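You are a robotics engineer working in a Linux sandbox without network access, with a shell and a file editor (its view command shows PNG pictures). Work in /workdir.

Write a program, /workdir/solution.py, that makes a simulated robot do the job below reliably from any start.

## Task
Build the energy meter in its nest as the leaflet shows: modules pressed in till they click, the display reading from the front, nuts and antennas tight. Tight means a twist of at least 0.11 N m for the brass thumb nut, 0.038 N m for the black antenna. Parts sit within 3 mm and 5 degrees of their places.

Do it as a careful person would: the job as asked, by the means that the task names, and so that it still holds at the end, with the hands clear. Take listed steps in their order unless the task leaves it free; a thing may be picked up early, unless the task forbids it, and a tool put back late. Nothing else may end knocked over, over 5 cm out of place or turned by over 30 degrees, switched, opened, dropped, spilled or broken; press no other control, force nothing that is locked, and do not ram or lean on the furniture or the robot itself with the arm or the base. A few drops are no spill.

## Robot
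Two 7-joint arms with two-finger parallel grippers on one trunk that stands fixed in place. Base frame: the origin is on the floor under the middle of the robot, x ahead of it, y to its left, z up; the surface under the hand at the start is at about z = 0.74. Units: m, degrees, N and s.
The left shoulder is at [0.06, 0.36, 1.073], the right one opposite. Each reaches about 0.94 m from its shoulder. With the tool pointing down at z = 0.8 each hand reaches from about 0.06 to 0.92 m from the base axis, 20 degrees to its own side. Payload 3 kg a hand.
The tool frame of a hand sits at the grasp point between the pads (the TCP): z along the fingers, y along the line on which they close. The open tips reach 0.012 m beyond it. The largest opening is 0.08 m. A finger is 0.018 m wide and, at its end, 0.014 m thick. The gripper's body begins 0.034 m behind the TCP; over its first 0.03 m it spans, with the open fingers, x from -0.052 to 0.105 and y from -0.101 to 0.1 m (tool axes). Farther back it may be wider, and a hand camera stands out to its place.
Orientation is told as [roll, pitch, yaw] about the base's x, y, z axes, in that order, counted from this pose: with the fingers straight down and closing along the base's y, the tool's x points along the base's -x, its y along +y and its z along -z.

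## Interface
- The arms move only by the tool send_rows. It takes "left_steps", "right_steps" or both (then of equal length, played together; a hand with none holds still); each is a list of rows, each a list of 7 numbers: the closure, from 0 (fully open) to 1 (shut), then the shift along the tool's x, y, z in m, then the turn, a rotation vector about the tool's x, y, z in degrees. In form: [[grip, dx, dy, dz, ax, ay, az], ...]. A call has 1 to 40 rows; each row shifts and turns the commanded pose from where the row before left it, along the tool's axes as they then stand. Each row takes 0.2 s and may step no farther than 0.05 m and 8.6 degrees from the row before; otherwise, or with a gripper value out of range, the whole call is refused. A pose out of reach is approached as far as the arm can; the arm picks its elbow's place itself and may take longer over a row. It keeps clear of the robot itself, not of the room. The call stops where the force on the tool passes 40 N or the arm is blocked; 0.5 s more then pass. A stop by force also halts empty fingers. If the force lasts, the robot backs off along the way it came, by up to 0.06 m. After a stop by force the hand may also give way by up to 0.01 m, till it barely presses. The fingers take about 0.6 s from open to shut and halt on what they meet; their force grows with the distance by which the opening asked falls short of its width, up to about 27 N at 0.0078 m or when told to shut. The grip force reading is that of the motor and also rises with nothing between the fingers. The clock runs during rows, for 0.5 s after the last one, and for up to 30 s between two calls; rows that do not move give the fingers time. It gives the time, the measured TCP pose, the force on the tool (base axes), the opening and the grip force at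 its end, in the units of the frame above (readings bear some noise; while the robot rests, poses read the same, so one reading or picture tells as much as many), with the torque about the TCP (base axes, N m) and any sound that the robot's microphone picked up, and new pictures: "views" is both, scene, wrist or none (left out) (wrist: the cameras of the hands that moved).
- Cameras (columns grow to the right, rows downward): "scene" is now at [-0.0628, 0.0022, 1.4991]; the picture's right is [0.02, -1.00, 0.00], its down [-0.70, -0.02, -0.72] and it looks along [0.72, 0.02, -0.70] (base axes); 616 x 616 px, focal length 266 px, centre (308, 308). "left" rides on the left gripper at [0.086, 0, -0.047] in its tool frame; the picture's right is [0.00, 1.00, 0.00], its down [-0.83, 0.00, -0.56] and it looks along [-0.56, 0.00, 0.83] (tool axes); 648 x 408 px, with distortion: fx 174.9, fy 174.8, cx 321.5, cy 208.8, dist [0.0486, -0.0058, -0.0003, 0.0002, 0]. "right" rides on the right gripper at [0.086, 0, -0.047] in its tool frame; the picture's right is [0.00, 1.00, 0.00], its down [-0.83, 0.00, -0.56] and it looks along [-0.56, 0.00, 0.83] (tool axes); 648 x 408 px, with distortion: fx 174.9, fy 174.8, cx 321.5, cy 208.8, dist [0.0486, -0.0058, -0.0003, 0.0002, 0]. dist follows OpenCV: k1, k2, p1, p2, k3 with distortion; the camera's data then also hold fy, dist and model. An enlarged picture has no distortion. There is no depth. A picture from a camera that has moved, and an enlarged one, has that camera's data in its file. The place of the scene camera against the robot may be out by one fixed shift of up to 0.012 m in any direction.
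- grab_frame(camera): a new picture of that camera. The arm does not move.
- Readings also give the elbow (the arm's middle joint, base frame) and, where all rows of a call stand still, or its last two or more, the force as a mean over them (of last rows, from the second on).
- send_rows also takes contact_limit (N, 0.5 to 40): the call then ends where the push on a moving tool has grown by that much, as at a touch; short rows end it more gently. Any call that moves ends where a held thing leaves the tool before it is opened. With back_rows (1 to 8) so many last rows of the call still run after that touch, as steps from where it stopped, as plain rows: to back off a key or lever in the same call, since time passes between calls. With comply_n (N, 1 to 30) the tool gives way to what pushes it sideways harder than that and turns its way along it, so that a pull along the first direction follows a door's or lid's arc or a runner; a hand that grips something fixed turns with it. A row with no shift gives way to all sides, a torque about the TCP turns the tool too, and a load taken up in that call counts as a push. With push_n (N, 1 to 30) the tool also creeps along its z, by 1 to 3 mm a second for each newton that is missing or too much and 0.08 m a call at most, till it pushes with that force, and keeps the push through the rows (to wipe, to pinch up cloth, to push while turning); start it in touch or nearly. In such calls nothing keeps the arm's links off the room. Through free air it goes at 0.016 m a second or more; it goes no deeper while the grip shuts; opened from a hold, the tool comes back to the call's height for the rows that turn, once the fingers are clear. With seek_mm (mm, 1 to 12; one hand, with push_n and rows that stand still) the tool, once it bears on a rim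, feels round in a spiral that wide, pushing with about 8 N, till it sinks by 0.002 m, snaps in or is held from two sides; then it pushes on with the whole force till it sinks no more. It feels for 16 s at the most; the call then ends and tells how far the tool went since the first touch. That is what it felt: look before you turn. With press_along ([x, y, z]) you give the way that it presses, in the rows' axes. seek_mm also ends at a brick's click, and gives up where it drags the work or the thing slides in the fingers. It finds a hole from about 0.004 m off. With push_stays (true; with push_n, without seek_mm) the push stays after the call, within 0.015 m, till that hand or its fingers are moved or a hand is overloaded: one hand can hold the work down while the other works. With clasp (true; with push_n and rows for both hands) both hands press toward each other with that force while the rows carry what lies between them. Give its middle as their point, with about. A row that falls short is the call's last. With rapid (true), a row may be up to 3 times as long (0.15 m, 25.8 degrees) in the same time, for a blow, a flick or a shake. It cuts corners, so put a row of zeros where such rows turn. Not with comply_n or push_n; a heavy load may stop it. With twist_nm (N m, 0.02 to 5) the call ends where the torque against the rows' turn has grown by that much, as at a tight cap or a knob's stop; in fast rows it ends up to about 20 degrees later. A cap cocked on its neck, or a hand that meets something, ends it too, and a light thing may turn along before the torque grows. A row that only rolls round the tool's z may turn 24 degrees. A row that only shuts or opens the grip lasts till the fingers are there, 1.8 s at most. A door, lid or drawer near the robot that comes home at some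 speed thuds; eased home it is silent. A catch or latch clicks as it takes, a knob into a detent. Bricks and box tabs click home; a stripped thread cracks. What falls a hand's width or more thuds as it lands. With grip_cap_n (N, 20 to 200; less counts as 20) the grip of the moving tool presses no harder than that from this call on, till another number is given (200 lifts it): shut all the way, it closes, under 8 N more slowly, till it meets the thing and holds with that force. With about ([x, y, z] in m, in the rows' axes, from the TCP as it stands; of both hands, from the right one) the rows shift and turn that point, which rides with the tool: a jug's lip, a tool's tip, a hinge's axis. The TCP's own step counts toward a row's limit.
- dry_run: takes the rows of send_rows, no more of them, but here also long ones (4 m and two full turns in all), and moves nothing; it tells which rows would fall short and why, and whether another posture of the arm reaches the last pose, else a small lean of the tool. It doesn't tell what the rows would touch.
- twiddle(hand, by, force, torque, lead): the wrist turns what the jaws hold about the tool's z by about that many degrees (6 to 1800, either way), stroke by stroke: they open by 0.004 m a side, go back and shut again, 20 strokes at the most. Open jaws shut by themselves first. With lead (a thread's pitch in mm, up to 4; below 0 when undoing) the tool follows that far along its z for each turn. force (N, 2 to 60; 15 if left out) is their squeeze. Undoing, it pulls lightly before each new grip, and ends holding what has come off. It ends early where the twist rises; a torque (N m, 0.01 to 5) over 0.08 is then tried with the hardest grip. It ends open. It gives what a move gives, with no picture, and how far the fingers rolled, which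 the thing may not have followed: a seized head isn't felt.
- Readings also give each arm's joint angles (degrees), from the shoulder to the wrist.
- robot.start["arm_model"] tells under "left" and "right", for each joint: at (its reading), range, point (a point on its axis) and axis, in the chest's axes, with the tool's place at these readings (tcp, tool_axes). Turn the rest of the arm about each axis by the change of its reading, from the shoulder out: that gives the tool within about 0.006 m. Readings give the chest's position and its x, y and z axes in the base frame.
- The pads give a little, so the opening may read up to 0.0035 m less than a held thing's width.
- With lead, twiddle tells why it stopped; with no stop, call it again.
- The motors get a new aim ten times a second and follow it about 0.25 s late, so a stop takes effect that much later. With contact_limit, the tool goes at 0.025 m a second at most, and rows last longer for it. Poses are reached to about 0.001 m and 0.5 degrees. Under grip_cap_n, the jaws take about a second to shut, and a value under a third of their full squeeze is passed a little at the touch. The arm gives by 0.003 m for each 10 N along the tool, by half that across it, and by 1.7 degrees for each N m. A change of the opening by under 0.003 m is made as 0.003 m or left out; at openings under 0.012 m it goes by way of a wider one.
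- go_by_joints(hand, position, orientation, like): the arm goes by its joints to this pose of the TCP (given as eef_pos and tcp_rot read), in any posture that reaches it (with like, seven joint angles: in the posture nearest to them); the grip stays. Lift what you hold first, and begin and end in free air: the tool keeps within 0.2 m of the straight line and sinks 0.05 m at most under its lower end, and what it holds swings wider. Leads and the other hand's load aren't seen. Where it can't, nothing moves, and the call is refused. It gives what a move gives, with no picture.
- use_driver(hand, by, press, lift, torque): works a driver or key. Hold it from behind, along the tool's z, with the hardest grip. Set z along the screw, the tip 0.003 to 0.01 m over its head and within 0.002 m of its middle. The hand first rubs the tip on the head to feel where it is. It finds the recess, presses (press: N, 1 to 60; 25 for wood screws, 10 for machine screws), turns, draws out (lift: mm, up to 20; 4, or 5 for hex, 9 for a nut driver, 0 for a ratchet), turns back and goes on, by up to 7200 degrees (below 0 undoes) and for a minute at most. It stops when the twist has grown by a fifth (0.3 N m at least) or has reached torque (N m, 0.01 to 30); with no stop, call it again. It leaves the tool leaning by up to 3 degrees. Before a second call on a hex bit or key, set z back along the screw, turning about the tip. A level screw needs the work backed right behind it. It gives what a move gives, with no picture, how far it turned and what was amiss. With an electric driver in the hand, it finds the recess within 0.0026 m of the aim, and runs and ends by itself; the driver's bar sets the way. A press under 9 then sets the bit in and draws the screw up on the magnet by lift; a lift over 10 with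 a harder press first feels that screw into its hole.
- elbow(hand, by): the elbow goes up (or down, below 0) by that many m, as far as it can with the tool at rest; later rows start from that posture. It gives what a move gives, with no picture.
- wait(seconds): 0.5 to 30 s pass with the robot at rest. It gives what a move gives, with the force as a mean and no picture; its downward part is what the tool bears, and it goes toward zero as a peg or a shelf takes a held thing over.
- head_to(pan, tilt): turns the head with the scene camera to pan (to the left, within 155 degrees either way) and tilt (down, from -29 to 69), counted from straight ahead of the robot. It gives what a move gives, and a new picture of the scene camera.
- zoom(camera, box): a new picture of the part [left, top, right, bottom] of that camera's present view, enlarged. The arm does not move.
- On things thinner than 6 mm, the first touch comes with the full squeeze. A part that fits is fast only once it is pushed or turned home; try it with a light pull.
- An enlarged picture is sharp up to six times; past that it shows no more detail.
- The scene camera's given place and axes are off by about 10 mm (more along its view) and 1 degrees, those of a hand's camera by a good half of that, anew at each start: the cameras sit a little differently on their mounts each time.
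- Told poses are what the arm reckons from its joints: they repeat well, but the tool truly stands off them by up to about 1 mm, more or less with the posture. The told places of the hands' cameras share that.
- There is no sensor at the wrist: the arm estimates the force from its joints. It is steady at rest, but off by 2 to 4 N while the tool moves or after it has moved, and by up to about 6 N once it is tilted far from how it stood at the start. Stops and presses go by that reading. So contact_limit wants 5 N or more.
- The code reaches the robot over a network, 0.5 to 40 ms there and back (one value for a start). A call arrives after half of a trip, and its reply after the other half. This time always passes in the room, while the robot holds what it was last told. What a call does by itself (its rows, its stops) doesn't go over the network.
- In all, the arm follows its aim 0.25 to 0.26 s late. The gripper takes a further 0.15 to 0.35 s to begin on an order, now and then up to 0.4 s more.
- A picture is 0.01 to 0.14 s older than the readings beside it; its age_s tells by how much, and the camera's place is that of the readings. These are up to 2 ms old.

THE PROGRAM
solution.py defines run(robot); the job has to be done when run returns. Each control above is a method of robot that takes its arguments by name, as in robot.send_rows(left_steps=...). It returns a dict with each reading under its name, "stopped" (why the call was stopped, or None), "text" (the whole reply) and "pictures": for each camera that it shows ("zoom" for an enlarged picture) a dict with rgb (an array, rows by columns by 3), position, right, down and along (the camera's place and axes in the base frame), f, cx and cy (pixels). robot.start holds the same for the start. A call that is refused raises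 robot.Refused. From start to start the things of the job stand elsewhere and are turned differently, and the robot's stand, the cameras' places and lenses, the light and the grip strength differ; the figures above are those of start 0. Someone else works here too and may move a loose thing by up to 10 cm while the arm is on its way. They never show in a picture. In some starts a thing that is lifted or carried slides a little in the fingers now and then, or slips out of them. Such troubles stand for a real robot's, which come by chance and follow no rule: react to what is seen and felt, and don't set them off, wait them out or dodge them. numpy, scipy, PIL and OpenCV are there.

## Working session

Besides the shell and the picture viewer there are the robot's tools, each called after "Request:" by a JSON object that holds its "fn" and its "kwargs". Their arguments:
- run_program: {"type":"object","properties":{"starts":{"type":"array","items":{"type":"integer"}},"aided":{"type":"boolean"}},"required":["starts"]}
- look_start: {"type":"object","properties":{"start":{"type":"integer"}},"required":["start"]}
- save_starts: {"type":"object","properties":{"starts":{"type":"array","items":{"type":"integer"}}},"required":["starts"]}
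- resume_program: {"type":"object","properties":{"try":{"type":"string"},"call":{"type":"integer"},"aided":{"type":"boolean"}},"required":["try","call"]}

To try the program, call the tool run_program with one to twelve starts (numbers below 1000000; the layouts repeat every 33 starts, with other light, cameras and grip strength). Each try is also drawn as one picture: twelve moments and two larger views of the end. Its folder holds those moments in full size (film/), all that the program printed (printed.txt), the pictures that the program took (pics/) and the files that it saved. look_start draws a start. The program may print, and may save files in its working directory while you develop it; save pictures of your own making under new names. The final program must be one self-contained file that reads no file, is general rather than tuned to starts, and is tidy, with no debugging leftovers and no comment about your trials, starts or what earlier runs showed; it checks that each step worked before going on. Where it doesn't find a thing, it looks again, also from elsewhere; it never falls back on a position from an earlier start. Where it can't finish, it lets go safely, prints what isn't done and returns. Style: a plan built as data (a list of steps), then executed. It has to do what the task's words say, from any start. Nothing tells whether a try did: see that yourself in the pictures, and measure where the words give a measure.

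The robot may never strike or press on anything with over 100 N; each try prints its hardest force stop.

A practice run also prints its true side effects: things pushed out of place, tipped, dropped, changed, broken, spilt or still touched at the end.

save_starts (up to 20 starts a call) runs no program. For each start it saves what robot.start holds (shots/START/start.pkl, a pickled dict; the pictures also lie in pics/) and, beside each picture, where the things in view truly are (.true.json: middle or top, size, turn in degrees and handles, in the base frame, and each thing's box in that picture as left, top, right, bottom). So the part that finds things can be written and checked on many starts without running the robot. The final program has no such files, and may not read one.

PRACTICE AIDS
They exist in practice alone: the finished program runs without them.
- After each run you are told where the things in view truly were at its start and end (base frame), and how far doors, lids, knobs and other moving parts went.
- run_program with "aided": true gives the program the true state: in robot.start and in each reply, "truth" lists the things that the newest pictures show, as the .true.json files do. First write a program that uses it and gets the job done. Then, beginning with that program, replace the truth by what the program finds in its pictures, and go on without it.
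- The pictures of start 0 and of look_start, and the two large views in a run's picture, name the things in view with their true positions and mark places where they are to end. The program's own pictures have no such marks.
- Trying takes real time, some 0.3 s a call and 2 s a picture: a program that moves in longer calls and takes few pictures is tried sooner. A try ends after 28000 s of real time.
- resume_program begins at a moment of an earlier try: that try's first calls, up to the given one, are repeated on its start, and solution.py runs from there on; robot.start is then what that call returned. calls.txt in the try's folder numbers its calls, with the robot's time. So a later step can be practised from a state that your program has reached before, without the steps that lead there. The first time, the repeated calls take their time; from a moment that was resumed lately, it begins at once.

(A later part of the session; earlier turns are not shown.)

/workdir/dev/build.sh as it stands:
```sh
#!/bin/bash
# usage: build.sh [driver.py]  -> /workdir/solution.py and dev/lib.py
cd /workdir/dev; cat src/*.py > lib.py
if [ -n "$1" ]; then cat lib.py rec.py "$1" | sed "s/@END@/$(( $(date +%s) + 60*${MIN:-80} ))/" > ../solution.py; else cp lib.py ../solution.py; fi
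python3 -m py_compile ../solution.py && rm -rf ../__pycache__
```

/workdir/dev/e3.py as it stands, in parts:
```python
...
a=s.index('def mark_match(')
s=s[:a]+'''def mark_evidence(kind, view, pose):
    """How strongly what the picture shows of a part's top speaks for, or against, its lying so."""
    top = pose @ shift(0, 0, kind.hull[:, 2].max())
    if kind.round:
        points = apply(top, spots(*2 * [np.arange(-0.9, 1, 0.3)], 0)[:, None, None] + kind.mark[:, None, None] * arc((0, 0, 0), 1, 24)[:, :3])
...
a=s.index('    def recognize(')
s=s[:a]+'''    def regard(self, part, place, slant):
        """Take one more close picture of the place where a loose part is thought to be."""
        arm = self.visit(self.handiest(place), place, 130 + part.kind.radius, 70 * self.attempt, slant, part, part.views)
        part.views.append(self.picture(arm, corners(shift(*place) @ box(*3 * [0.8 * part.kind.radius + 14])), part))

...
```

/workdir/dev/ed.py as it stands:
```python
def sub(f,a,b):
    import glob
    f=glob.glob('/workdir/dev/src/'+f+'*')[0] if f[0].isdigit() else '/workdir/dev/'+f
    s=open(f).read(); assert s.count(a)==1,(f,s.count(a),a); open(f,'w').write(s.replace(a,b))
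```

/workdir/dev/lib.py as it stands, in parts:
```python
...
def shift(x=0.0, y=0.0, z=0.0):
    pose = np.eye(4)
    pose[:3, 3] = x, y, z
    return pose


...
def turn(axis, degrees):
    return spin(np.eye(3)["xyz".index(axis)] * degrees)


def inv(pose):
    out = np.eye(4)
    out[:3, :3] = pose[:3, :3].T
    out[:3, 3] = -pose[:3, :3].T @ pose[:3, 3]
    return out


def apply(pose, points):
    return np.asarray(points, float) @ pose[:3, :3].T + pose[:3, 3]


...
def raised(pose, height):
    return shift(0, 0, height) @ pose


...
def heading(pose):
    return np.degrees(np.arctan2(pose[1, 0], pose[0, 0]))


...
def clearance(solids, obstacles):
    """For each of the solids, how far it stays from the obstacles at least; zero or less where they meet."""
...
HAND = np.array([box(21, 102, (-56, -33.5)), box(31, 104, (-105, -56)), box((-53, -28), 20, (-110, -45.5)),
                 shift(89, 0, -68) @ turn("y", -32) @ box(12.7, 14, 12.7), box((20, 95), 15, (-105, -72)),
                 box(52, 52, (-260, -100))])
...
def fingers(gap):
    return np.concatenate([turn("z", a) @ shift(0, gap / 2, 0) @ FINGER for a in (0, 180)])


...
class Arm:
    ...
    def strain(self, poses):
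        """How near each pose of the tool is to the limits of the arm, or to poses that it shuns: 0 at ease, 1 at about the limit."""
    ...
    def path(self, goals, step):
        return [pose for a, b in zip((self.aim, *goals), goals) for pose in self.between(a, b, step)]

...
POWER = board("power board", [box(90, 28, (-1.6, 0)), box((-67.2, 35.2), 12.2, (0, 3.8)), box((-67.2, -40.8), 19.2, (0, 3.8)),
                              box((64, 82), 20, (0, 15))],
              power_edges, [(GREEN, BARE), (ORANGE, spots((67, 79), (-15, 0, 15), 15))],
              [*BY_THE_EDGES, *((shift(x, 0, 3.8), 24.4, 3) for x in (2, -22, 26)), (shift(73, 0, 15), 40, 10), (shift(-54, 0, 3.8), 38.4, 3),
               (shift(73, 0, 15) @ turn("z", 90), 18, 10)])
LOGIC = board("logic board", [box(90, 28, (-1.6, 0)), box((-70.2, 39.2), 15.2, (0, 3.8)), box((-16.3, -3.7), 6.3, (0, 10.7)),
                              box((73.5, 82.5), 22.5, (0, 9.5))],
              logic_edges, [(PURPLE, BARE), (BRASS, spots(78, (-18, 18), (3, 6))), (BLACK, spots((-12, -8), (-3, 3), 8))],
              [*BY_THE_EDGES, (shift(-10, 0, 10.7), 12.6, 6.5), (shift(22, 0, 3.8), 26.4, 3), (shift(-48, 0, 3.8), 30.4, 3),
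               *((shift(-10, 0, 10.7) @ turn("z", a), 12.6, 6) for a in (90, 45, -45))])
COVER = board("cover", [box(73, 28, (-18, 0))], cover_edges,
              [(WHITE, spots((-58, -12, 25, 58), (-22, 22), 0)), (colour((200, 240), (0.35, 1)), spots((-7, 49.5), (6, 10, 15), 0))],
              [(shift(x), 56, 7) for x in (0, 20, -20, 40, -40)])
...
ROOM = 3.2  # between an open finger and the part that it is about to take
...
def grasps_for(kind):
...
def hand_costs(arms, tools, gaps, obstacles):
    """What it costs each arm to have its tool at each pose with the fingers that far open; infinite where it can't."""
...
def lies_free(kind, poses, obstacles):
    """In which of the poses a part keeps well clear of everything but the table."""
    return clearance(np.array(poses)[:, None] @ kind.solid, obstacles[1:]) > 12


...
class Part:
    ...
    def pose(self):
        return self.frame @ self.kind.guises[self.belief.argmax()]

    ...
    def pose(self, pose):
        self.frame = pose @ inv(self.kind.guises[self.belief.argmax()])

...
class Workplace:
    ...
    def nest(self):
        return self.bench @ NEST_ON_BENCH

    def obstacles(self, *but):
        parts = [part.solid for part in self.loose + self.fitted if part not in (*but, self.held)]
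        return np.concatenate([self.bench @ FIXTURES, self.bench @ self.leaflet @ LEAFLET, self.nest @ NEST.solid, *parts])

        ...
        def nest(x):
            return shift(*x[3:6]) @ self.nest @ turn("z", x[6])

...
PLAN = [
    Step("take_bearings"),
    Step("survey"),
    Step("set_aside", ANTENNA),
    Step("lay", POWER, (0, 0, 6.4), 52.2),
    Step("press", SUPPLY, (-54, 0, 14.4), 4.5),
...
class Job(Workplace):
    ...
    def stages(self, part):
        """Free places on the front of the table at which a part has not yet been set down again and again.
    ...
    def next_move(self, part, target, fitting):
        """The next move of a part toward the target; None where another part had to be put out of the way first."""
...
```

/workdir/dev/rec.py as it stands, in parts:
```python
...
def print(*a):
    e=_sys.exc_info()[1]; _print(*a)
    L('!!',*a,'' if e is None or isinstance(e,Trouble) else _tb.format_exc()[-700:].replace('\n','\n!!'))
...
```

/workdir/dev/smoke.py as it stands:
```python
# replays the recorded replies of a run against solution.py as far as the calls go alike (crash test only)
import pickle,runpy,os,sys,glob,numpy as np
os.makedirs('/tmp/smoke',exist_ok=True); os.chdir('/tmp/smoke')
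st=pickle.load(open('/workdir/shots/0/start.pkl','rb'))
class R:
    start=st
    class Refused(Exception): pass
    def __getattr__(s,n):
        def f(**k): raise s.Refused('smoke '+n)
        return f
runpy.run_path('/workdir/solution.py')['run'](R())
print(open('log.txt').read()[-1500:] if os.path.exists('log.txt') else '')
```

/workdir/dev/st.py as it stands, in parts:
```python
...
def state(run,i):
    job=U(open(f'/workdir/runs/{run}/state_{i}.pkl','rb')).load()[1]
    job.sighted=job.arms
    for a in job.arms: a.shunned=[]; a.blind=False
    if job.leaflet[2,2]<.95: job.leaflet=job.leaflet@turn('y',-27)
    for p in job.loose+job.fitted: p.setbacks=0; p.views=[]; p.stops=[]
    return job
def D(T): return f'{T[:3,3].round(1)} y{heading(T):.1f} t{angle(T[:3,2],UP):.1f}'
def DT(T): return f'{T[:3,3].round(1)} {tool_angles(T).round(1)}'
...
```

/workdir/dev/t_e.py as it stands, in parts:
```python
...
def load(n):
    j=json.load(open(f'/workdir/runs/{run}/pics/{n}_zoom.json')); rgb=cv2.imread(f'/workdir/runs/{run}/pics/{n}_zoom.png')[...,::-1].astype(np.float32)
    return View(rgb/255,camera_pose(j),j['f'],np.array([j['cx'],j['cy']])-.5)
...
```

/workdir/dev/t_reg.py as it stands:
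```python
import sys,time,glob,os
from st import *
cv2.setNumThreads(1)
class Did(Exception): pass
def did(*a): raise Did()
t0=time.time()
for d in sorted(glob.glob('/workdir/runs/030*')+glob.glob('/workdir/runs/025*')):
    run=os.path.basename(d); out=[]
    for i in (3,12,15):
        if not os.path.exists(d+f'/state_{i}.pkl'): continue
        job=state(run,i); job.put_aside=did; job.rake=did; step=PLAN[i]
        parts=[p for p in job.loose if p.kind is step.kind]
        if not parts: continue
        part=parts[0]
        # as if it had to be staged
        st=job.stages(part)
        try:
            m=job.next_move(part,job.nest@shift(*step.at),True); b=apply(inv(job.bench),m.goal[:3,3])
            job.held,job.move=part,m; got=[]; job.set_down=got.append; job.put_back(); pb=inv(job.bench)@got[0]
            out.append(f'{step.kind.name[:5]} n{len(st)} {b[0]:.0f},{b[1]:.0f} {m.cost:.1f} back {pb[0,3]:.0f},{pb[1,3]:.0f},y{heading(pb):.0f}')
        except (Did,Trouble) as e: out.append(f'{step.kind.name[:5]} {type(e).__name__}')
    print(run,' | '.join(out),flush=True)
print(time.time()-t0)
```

```bash
cd /workdir/dev; sleep 5; cut -c1-220 /tmp/g1.txt; cat > t_h.py <<'EOF'
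from st import *
def show(run,i,kind,at,yaw):
    job=state(run,i); part=[p for p in job.loose if p.kind is kind][0]; G=grasps_for(kind)
    part.pose=job.bench@shift(*at)@turn('z',yaw); ob=job.obstacles(part); print(run,kind.name,D(part.pose))
    c=hand_costs(job.arms,part.pose@G.poses,G.widths+2*ROOM,ob); print('  finite',np.isfinite(c).sum(1))
    rows=[]
    for g,w in zip(G.poses,G.widths):
        T=part.pose@g; st=min(a.strain(T[None])[0] for a in job.arms)
        rows.append((round(st,2),round(clearance((T@fingers(w+2*ROOM))[None],ob)[0]-.9,1),round(clearance((T@HAND)[None],ob)[0],1),DT(g),w))
    for r in sorted(rows,key=lambda r:max(r[0]-1.25,-r[1]/10,(2-r[2])/30))[:4]: print('   ',r)
show('030_start4',3,POWER,(-321.3,288.6,1.6),163.8)
show('030_start73',3,POWER,(-324,235.7,1.6),175.2)
show('030_start48',15,COVER,(-83.9,323.6,26),-15)
show('025_start22',15,COVER,(49.4,-307.5,26),-179.3)
show('025_start25',15,COVER,(118.4,-153.1,26),-94.6)
show('030_start2',3,POWER,(94.1,317.9,9.6),0.7)
EOF
./p t_h.py
```

```text
antenna {'ok': 8}
radio module {'ok': 9}
transformer {'ok': 5, 'rake': 2}
supply module {'ok': 6}
display {'ok': 2}
spacer {'ok': 4}
thumb nut {'ok': 7}
030_start4 power board [323.9 378.9 741.4] y163.8 t0.0
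  finite [0 0]
    (np.float64(1.33), np.float64(3.9), np.float64(30.0), '[73.   2.5 16.7] [90. 12.  0.]', np.float64(18.0))
    (np.float64(1.33), np.float64(3.9), np.float64(30.0), '[73.   2.5 16.7] [-90. -12.   0.]', np.float64(18.0))
    (np.float64(1.33), np.float64(-0.9), np.float64(30.0), '[-35.    0.    7.8] [-0.  0.  0.]', np.float64(56.0))
    (np.float64(1.33), np.float64(-0.9), np.float64(30.0), '[-35.    0.    7.8] [-180.    0.    0.]', np.float64(56.0))
030_start73 power board [320.5 375.4 741. ] y175.3 t0.0
  finite [0 0]
    (np.float64(1.32), np.float64(-0.9), np.float64(30.0), '[-52.    0.    7.8] [-0.  0.  0.]', np.float64(56.0))
    (np.float64(1.32), np.float64(-0.9), np.float64(30.0), '[-52.    0.    7.8] [-180.    0.    0.]', np.float64(56.0))
    (np.float64(1.34), np.float64(-0.9), np.float64(30.0), '[-52.    0.    9.2] [-0.  0.  0.]', np.float64(56.0))
    (np.float64(1.34), np.float64(-0.9), np.float64(30.0), '[-52.    0.    9.2] [-180.    0.    0.]', np.float64(56.0))
030_start48 cover [610.3 313.6 766.4] y-14.9 t0.0
  finite [0 0]
    (np.float64(0.43), np.float64(7.5), np.float64(0.0), '[0. 0. 5.] [-0.  0.  0.]', np.int64(56))
    (np.float64(0.46), np.float64(7.5), np.float64(0.0), '[0. 0. 5.] [-180.    0.    0.]', np.int64(56))
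    (np.float64(0.33), np.float64(10.1), np.float64(0.0), '[20.  0.  5.] [-0.  0.  0.]', np.int64(56))
    (np.float64(0.44), np.float64(10.1), np.float64(0.0), '[20.  0.  5.] [-180.    0.    0.]', np.int64(56))
025_start22 cover [ 693.6 -268.3  765.7] y-179.4 t0.0
  finite [0 0]
    (np.float64(0.0), np.float64(10.1), np.float64(0.0), '[0. 0. 5.] [-0.  0.  0.]', np.int64(56))
    (np.float64(0.0), np.float64(10.1), np.float64(0.0), '[0. 0. 5.] [-180.    0.    0.]', np.int64(56))
    (np.float64(0.05), np.float64(10.1), np.float64(0.0), '[20.  0.  5.] [-0.  0.  0.]', np.int64(56))
    (np.float64(0.05), np.float64(10.1), np.float64(0.0), '[20.  0.  5.] [-180.    0.    0.]', np.int64(56))
025_start25 cover [763.1 -13.6 765.3] y-94.7 t0.0
  finite [0 0]
    (np.float64(0.0), np.float64(6.6), np.float64(-6.8), '[44.9  0.   4. ] [-0. 24.  0.]', np.int64(56))
    (np.float64(0.0), np.float64(6.6), np.float64(-6.8), '[44.9  0.   4. ] [-180.  -24.    0.]', np.int64(56))
    (np.float64(0.72), np.float64(8.3), np.float64(-7.4), '[42.5  0.   4.7] [-0. 12.  0.]', np.int64(56))
    (np.float64(0.0), np.float64(8.3), np.float64(-7.4), '[42.5  0.   4.7] [-180.  -12.    0.]', np.int64(56))
030_start2 power board [789.  308.  749.3] y0.7 t0.0
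  finite [0 0]
    (np.float64(1.29), np.float64(5.7), np.float64(18.0), '[73.  0. 17.] [90.  0.  0.]', np.float64(18.0))
    (np.float64(1.29), np.float64(4.5), np.float64(4.9), '[73.   2.5 16.7] [90. 12.  0.]', np.float64(18.0))
    (np.float64(1.29), np.float64(5.0), np.float64(25.8), '[73.  -2.5 16.7] [ 90. -12.   0.]', np.float64(18.0))
    (np.float64(1.29), np.float64(4.8), np.float64(13.3), '[73.  -4.9 16. ] [ 90. -24.  -0.]', np.float64(18.0))
```

```bash
cd /workdir/dev; cat > t_i.py <<'EOF'
import sys,pickle,json,glob,os
from st import *
cv2.setNumThreads(1)
class Did(Exception): pass
def did(*a): raise Did()
names={'green power board':POWER,'purple logic board':LOGIC,'white meter cover':COVER}
for d in sorted(glob.glob('/workdir/runs/02[4-9]*')+glob.glob('/workdir/runs/030*')):
    run=os.path.basename(d); out=[]
    for i in (3,12,15):
        if not os.path.exists(d+f'/state_{i}.pkl'): continue
        try: job=state(run,i)
        except Exception: continue
        job.put_aside=did; job.rake=did; step=PLAN[i]
        parts=[p for p in job.loose if p.kind is step.kind]
        if not parts: continue
        part=parts[0]; low=apply(part.pose,part.kind.hull)[:,2].min()
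        if low<job.bench[2,3]: part.pose=raised(part.pose,job.bench[2,3]-low)
        try:
            m=job.next_move(part,job.nest@shift(*step.at),True); b=inv(job.bench)@m.goal
            if not m.last or m.cost>2.8: out.append(f'{step.kind.name[:5]} {m.arm.name[0]} {b[0,3]:.0f},{b[1,3]:.0f} y{heading(b):.0f} {m.cost:.1f}')
        except (Did,Trouble) as e: out.append(f'{step.kind.name[:5]} {type(e).__name__}')
    if out: print(run,int(run.split('start')[1])%33,' | '.join(out),flush=True)
EOF
cat src_032/*.py > /tmp/old/lib.py; cp t_i.py st.py /tmp/old/; (cd /tmp/old; python3 t_i.py > /tmp/i_old.txt); ./p t_i.py > /tmp/i_new.txt; echo OLD; cat /tmp/i_old.txt; echo NEW; cat /tmp/i_new.txt
```

```text
OLD
024_start0 0 power l 0,0 y-90 4.5
024_start10 10 power Trouble
024_start12 12 power l 0,0 y-90 3.1
024_start14 14 power l 0,0 y-90 2.9
024_start15 15 cover r -205,60 y-0 2.2
024_start19 19 power l 0,0 y-90 3.0
024_start2 2 power l 0,0 y-90 4.6
025_start20 20 power Trouble | logic l 0,0 y-90 3.0
025_start23 23 power l 0,0 y-90 3.1
025_start24 24 power r -205,120 y60 4.8
025_start25 25 logic l -265,-240 y-120 4.4
025_start26 26 power Trouble
025_start28 28 cover l -265,60 y150 2.9
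025_start30 30 cover l -205,60 y150 2.9
029_start16 16 cover l -205,120 y-30 2.9
029_start2 2 power l 0,0 y-90 4.6
029_start27 27 power l -205,-60 y-60 4.6
029_start31 31 power l -265,-180 y120 5.0
029_start32 32 power r -265,180 y-60 4.7
029_start36 3 power l -205,-60 y-60 4.4
029_start38 5 power Trouble
029_start4 4 power l -205,-120 y-60 4.6
029_start42 9 cover r -205,60 y0 2.2
030_start65 32 power r -265,180 y-60 4.7
NEW
024_start0 0 power l 0,0 y-90 4.5
024_start10 10 power Trouble
024_start12 12 power l 0,0 y-90 3.1
024_start14 14 power l 0,0 y-90 2.9
024_start15 15 cover l -205,60 y-120 2.3
024_start19 19 power l 0,0 y-90 3.0
024_start2 2 power l 0,0 y-90 4.6
025_start20 20 power l -265,-120 y-0 4.8 | logic l 0,0 y-90 3.0
025_start23 23 power l 0,0 y-90 3.1
025_start24 24 power r -205,120 y60 4.8
025_start25 25 logic l -265,-240 y-120 4.4
025_start26 26 power Trouble
025_start28 28 cover l -265,60 y150 2.9
025_start30 30 cover l -205,60 y-120 3.0
029_start16 16 cover l -205,120 y-60 2.9
029_start2 2 power l 0,0 y-90 4.6
029_start27 27 power l -205,0 y-60 4.6
029_start31 31 power l -265,180 y-120 5.0
029_start32 32 power r -265,120 y-0 4.5
029_start36 3 power l -205,-60 y-60 4.4
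029_start38 5 power Trouble
029_start4 4 power l -205,-120 y-60 4.6
029_start42 9 cover r -205,60 y60 2.2
030_start65 32 power r -265,120 y-0 4.5
```

```bash
cd /workdir/dev; cat > t_h.py <<'EOF'
from st import *
import json
for run,l in (('024_start10',10),('025_start26',26),('029_start38',5),('025_start20',20),('024_start0',0),('029_start2',2)):
    job=state(run,3); part=[p for p in job.loose if p.kind is POWER][0]; G=grasps_for(POWER); ob=job.obstacles(part)
    tr=None
    for f in (f'/workdir/shots/{l}/pics/000_scene.true.json',f'/workdir/shots/{990+l}/pics/000_scene.true.json'):
        try: d=json.load(open(f)); tr=[t for t in (d if isinstance(d,list) else d['things']) if 'power' in t['name']][0]; break
        except Exception as e: pass
    print(run,D(part.pose),tr and (tr['centre'],tr['yaw'],tr['tilt'],tr['foot_top_z']))
    c=hand_costs(job.arms,part.pose@G.poses,G.widths+2*ROOM,ob); print('  finite',np.isfinite(c).sum(1),'stages',len(job.stages(part)))
    rows=[]
    for g,w in zip(G.poses,G.widths):
        T=part.pose@g; st=min(a.strain(T[None])[0] for a in job.arms)
        rows.append((round(float(st),2),round(float(clearance((T@fingers(w+2*ROOM))[None],ob)[0]-.9),1),round(float(clearance((T@HAND)[None],ob)[0]),1),DT(g),float(w)))
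    for r in sorted(rows,key=lambda r:max(r[0]-1.25,-r[1]/10,(2-r[2])/30))[:3]: print('   ',r)
EOF
./p t_h.py
```

```text
024_start10 [745.3 273.7 746.2] y-91.4 t3.0 ([0.735, 0.27, 0.765], -90.0, 0, [0.757, 0.774])
  finite [0 0] stages 14
    (0.0, 1.0, -3.5, '[73.  0. 17.] [-0.  0.  0.]', 40.0)
    (0.5, 1.0, -3.5, '[73.  0. 17.] [-180.    0.    0.]', 40.0)
    (0.0, -0.8, -3.8, '[75.5  0.  16.7] [-0. 12.  0.]', 40.0)
025_start26 [750.7 274.4 741.1] y-89.4 t3.0 ([0.735, 0.27, 0.765], -90.0, 0, [0.757, 0.774])
  finite [0 0] stages 9
    (0.0, -3.2, 30.0, '[73.  0. 17.] [90.  0.  0.]', 18.0)
    (0.0, -3.2, -0.7, '[73.  0. 17.] [-90.   0.   0.]', 18.0)
    (0.22, -4.1, 25.8, '[73.  -2.5 16.7] [ 90. -12.   0.]', 18.0)
029_start38 [749.2 272.4 743.5] y-89.4 t3.0 ([0.735, 0.27, 0.765], -90.0, 0, [0.757, 0.774])
  finite [0 0] stages 13
    (0.0, -1.4, 30.0, '[73.  0. 17.] [90.  0.  0.]', 18.0)
    (0.22, -1.4, 30.0, '[73.  -2.5 16.7] [ 90. -12.   0.]', 18.0)
    (0.0, -1.4, 8.6, '[73.  0. 17.] [-90.   0.   0.]', 18.0)
025_start20 [744.  275.2 746.7] y-89.4 t0.0 ([0.735, 0.27, 0.765], -90.0, 0, [0.757, 0.774])
  finite [6 0] stages 10
    (0.0, 2.9, 4.2, '[73.  0. 17.] [-0.  0.  0.]', 40.0)
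    (0.62, 2.9, 4.2, '[73.  0. 17.] [-180.    0.    0.]', 40.0)
    (0.0, 1.1, 1.9, '[75.5  0.  16.7] [-0. 12.  0.]', 40.0)
024_start0 [741.3 222.8 749.4] y-91.4 t3.0 ([0.735, 0.22, 0.765], -90.0, 0, [0.757, 0.774])
  finite [6 0] stages 13
    (0.0, -0.0, 30.0, '[-22.    0.   12.8] [-0.  0.  0.]', 24.4)
    (0.35, -0.0, 30.0, '[-22.    0.   12.8] [-180.    0.    0.]', 24.4)
    (0.0, -0.1, 7.1, '[ 2.   0.  12.8] [-0.  0.  0.]', 24.4)
029_start2 [793.8 224.6 749.3] y-91.4 t3.0 ([0.785, 0.22, 0.765], -90.0, 0, [0.757, 0.774])
  finite [16  0] stages 12
    (0.55, 3.8, 4.8, '[73.  0. 17.] [-0.  0.  0.]', 40.0)
    (0.63, 3.8, 4.8, '[73.  0. 17.] [-180.    0.    0.]', 40.0)
    (0.33, 2.0, 4.0, '[70.5  0.  16.7] [ -0. -12.   0.]', 40.0)
```

```bash
cd /workdir/dev; cat > e1.py <<'EOF'
from ed import sub
sub('60','obstacles[1:]) > 12\n','obstacles[1:]) > 20\n')
EOF
./p e1.py; ./build.sh; ./p t_f.py 600 v; ./p t_i.py | diff - /tmp/i_new.txt | grep '^<'; (timeout 100 ./p t_mock2.py 2>&1 | grep -v '^   rows' | head -3 &) ; timeout 100 ./p t_mock.py 2>&1 | grep -v '^   rows' | tail -14 | cut -c1-120; ./p t_reg.py | cut -c1-170 | tail -14;  ./p smoke.py | tail -2 | cut -c1-80; diff -r src_032 src
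```

```text
(-205, -180) 13 ('staged', ['l 4.5 -265,-60,y-60', 'r 2.3 0,0,y-90'])
(-265, -180) 13 ('staged', ['l 4.5 -265,-60,y-60', 'r 2.3 0,0,y-90'])
(-205, -120) 14 ('staged', ['l 4.7 -265,0,y-90', 'r 2.3 0,0,y-90'])
(-265, -240) 13 ('staged', ['l 4.5 -265,-60,y-60', 'r 2.3 0,0,y-90'])
24 FAIL power board [645. 140.] [-216.7  282.5    1.6] y110.9 t0.0 [] 7
27 FAIL power board [645.  90.] [-225.4  224.3    1.6] y-169.0 t0.0 [] 4
189 FAIL power board [645.  40.] [-215.3  258.9    1.6] y-37.1 t0.0 [] 3
330 FAIL power board [645. 140.] [-221.4  235.3    1.6] y-64.8 t0.0 [] 9
372 FAIL power board [645.  90.] [-252.3  254.2    1.6] y167.8 t0.0 [] 3
510 FAIL power board [645. 140.] [-231.1  239.7    1.6] y69.7 t0.0 [] 8
power board {'FAIL': 6, 'aside': 2, 'direct': 117, 'direct dear': 7, 'staged': 57, 'staged dear': 11}
logic board {'aside': 1, 'direct': 127, 'direct dear': 2, 'staged': 69, 'staged dear': 1}
cover {'direct': 133, 'staged': 67}
< 025_start24 24 power r -265,120 y60 4.9
< 029_start27 27 power l -265,-60 y-60 4.9
< 029_start36 3 power l -205,-60 y-90 4.4
< 029_start4 4 power l -205,-120 y-90 4.6
   twiddle 300
NUT True True
False
withdraw: the left arm was stopped: force
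withdraw: the left arm was stopped: force
held None
029_start2 False 0 ['[700.3  -9.6 816.2] y-89.8 t0.3']
   left 1.210242615850317 True [700.2   5.4 824. ] [-89.8   0.1  -0.2]
029_start0 False 0 ['[650.1 -11.  815.2] y-90.0 t0.1']
   right 1.0001226676870163 True [650.1   4.  823. ] [90.  -0.1  0. ]
029_start0 True 0 []
029_start32 False 1 []
  cand [640.7  45.1 774.8] y89.5 t0.0
['[487.  -29.6 752.8] y0.0 t0.0']
025_start31 
030_start0 power n13 0,0 2.1 back -265,60,y-91 | logic n15 0,0 1.8 back -265,120,y34 | cover n17 0,15 1.5 back -265,-0,y150
030_start2 power n13 -0,0 2.1 back -265,-120,y-91 | logic n15 -0,0 1.9 back -265,-180,y-32 | cover n18 -0,15 1.1 back -205,60,y-104
030_start4 power n12 -0,0 1.5 back -265,-120,y0 | logic n12 -0,0 2.1 back -265,-120,y30 | cover n18 -0,15 1.2 back -205,-0,y-111
030_start41 power n17 0,-0 1.3 back 84,230,y-89 | logic n17 0,-0 1.3 back -265,-60,y-55 | cover n17 0,15 1.4 back -205,60,y-91
030_start43 power n14 -0,-0 2.2 back -265,-120,y-91 | logic n14 -0,-0 1.0 back -265,-120,y-86 | cover n17 0,15 1.1 back -205,60,y-116
030_start44 power n11 -0,-0 2.3 back -265,-60,y115 | logic n15 -0,-0 1.1 back -173,32,y-87 | cover n17 0,15 1.4 back -205,120,y-111
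030_start45 power n14 -0,0 2.0 back -265,-60,y-87 | logic n15 -0,0 2.4 back -265,-60,y129 | cover n18 0,15 1.0 back -205,120,y-116
030_start46 power n12 0,0 2.1 back -265,180,y55 | logic n14 0,0 2.4 back -205,240,y96 | cover n18 0,15 1.1 back -205,60,y-59
030_start47 power n10 0,0 1.7 back -265,-60,y141
030_start48 power n11 0,0 2.1 back -265,-120,y-90 | logic n13 0,0 1.3 back -265,-180,y20 | cover n18 0,15 1.9 back -205,60,y-111
030_start65 power n12 -265,120 4.5 back -265,180,y-48 | logic n16 0,0 1.8 back -205,60,y-93 | cover n16 0,15 1.9 back -205,120,y75
030_start73 power n6 0,0 1.2 back -265,240,y92 | logic n12 0,0 2.0 back -205,-180,y-114 | cover n18 0,15 1.9 back -205,0,y107
2.226888656616211
Not done: take bearings, survey, set aside antenna, lay power board, press suppl

diff -r src_032/60_planning.py src/60_planning.py
82,83c82,83
<     """In which of the poses a part touches nothing but the table."""
<     return clearance(np.array(poses)[:, None] @ kind.solid, obstacles[1:]) > 4
---
>     """In which of the poses a part keeps well clear of everything but the table."""
>     return clearance(np.array(poses)[:, None] @ kind.solid, obstacles[1:]) > 20
diff -r src_032/80_job.py src/80_job.py
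58c58
<         free = (room > part.kind.radius + (5 if part.kind.flat else 25)) & (margin > part.kind.radius) & (uses < 5)
---
>         free = (room > (40 if part.kind.flat else part.kind.radius + 25)) & (margin > part.kind.radius) & (uses < 5)
```

```bash
cd /workdir/dev; cat > e1.py <<'EOF'
from ed import sub
sub('60','''def lies_free(kind, poses, obstacles):
    """In which of the poses a part keeps well clear of everything but the table."""
    return clearance(np.array(poses)[:, None] @ kind.solid, obstacles[1:]) > 20
''','''def landing_costs(kind, poses, obstacles):
    """What it costs to set a part down in each of the poses: the more, the nearer it comes to anything but the table."""
    room = clearance(np.array(poses)[:, None] @ kind.solid, obstacles[1:])
    return np.where(room > 10, np.maximum(25 - room, 0) / 20, np.inf)
''')
sub('60','stop_costs[:, ~lies_free(kind, stops[0], obstacles)] = np.inf','stop_costs += landing_costs(kind, stops[0], obstacles)[:, None, None]')
sub('80','costs[~lies_free(part.kind, goals, self.obstacles())] = np.inf','costs += landing_costs(part.kind, goals, self.obstacles())')
EOF
./p e1.py; ./build.sh; grep -c lies_free lib.py; (timeout 100 ./p t_mock2.py > /tmp/m2.txt 2>&1 &); ./p t_f.py 600 v; ./p t_i.py | diff - /tmp/i_new.txt | grep '^<';  timeout 100 ./p t_mock.py 2>&1 | grep -v '^   rows' | tail -14 | cut -c1-120 | head -6; ./p t_reg.py | cut -c1-170 | tail -4; grep -v '^   rows' /tmp/m2.txt | head -3; ./p t_g.py 5 25 "(4,5,8,13,14,16,20)"; ./p smoke.py | tail -2 | cut -c1-80
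```

```text
0
(-205, -180) 13 ('staged', ['l 4.5 -265,-60,y-60', 'r 2.3 0,0,y-90'])
(-265, -180) 13 ('staged', ['l 4.6 -265,-60,y-60', 'r 2.3 0,0,y-90'])
(-205, -120) 14 ('staged', ['l 4.7 -265,0,y-90', 'r 2.3 0,0,y-90'])
(-265, -240) 13 ('staged', ['l 4.5 -265,-60,y-60', 'r 2.3 0,0,y-90'])
372 FAIL power board [645.  90.] [-252.3  254.2    1.6] y167.8 t0.0 [] 3
power board {'FAIL': 1, 'aside': 1, 'direct': 117, 'direct dear': 4, 'staged': 58, 'staged dear': 19}
logic board {'direct': 127, 'direct dear': 1, 'staged': 70, 'staged dear': 2}
cover {'direct': 133, 'staged': 67}
< 024_start15 15 cover r -205,60 y-90 2.6
< 025_start20 20 power l -265,-120 y30 4.8 | logic l 0,0 y-90 3.0
< 025_start24 24 power r -265,120 y60 4.9
< 025_start30 30 cover l -205,60 y-90 3.2
< 029_start16 16 cover l -205,120 y-90 3.0
< 029_start27 27 power l -265,-60 y-60 4.9
< 029_start36 3 power l -205,-60 y-90 4.4
< 029_start4 4 power l -205,-120 y-90 4.6
< 029_start42 9 cover r -205,60 y60 2.6
   twiddle 300
NUT True True
False
withdraw: the left arm was stopped: force
withdraw: the left arm was stopped: force
held None
030_start48 power n11 0,0 2.1 back -265,-120,y0 | logic n13 0,0 1.3 back -265,-180,y20 | cover n18 0,15 1.9 back -205,60,y-111
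030_start65 power n12 -265,120 4.5 back -265,180,y-48 | logic n16 0,0 1.8 back -205,60,y-93 | cover n16 0,15 1.9 back -205,120,y75
030_start73 power n6 0,0 1.2 back -265,-60,y-58 | logic n12 0,0 2.0 back -265,-180,y-54 | cover n18 0,15 1.9 back -205,0,y107
1.9435839653015137
STOPS [array([-205., -180.,   10.]), array([-205., -180.,   10.]), array([-205., -180.,   10.])]
STAGES 20 19
TROUBLE the transformer does not click [0. 0. 0. 0.] True False
thumb nut {'ok': 1}
radio module {'ok': 2}
supply module {'ok': 1}
transformer {'ok': 2}
antenna {'ok': 1}
display {'ok': 1}
spacer {'ok': 1}
Not done: take bearings, survey, set aside antenna, lay power board, press suppl
```

```bash
cd /workdir; sed -n 1,30p solution.py; grep -nE 'open\(|pickle|truth|aided|print\(|TODO|start [0-9]|import ' solution.py | cut -c1-150; awk 'length>150' solution.py | wc -l; grep -n -B1 -A32 'def stages' solution.py
```

```text
"""Builds the energy meter in its nest.

PLAN lists the steps, and run() carries them out. Lengths are in mm, angles in degrees, and a pose is a 4 x 4 matrix.
"""

import itertools
from dataclasses import dataclass, field, replace
from functools import cache, cached_property

import cv2
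import numpy as np
from scipy import ndimage
from scipy.optimize import least_squares
from scipy.spatial.transform import Rotation


class Trouble(Exception):
    """A step did not go as planned; it may be tried again."""


class Failure(Exception):
    """A step went wrong in a way that trying again would not mend."""


# ---------------------------------------------------------------- frames

def shift(x=0.0, y=0.0, z=0.0):
    pose = np.eye(4)
    pose[:3, 3] = x, y, z
    return pose
6:import itertools
7:from dataclasses import dataclass, field, replace
8:from functools import cache, cached_property
10:import cv2
11:import numpy as np
12:from scipy import ndimage
13:from scipy.optimize import least_squares
14:from scipy.spatial.transform import Rotation
2180:                print(f"{step}: {trouble}")
2196:                print(f"withdraw: {trouble}")
2203:    print("Not done: " + ", ".join(map(str, undone)) if undone else "The meter is built.")
0
1778-
1779:    def stages(self, part):
1780-        """Free places on the front of the table at which a part has not yet been set down again and again.
1781-
1782-        First come those that are near, roomy, easy to reach and, for a small part, well away from the edge.
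1783-        """
1784-        places = apply(self.bench, STAGES)
1785-        room, margin = free_room(places, self.obstacles(part)[2:]), STAGES[:, 0] - TABLE_EDGE
1786-        cost = (np.linalg.norm(places - part.pose[:3, 3], axis=1) - 4 * room - 6 * np.minimum(margin, 150) * (not part.kind.flat)
1787-                + 1000 * np.maximum(self.strain_over(places) - 0.8, 0))
1788-        uses = sum(np.linalg.norm((places - stop)[:, :2], axis=1) < 20 for stop in part.stops)
1789-        free = (room > (40 if part.kind.flat else part.kind.radius + 25)) & (margin > part.kind.radius) & (uses < 5)
1790-        return [places[i] for i in np.argsort(cost) if free[i]]
1791-
1792-    def choose(self, kind):
1793-        """The loose part of a kind that stands most in the way, unless it is harder to get at than another."""
1794-        if self.missing(kind):
1795-            self.search(kind)
1796-        parts = [part for part in self.loose if part.kind is kind]
1797-        if not parts:
1798-            raise Trouble(f"no {kind.name} is to be seen")
1799-        return min(parts, key=lambda part: (part.setbacks, np.linalg.norm(part.pose[:3, 3] - self.nest[:3, 3])))
1800-
1801-    def fetch(self, part, target, fitting):
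1802-        """Take a part so that it can be put at the target, if need be by setting it down and taking it anew."""
1803-        for _ in range(9):
1804-            self.inspect(part)
1805-            move = self.next_move(part, target, fitting)
1806-            if move and self.reach_for(part, move):
1807-                self.take(part, move)
1808-                if move.last:
1809-                    return
1810-                part.stops.append(move.goal[:3, 3])
1811-                self.set_down(move.goal)
```

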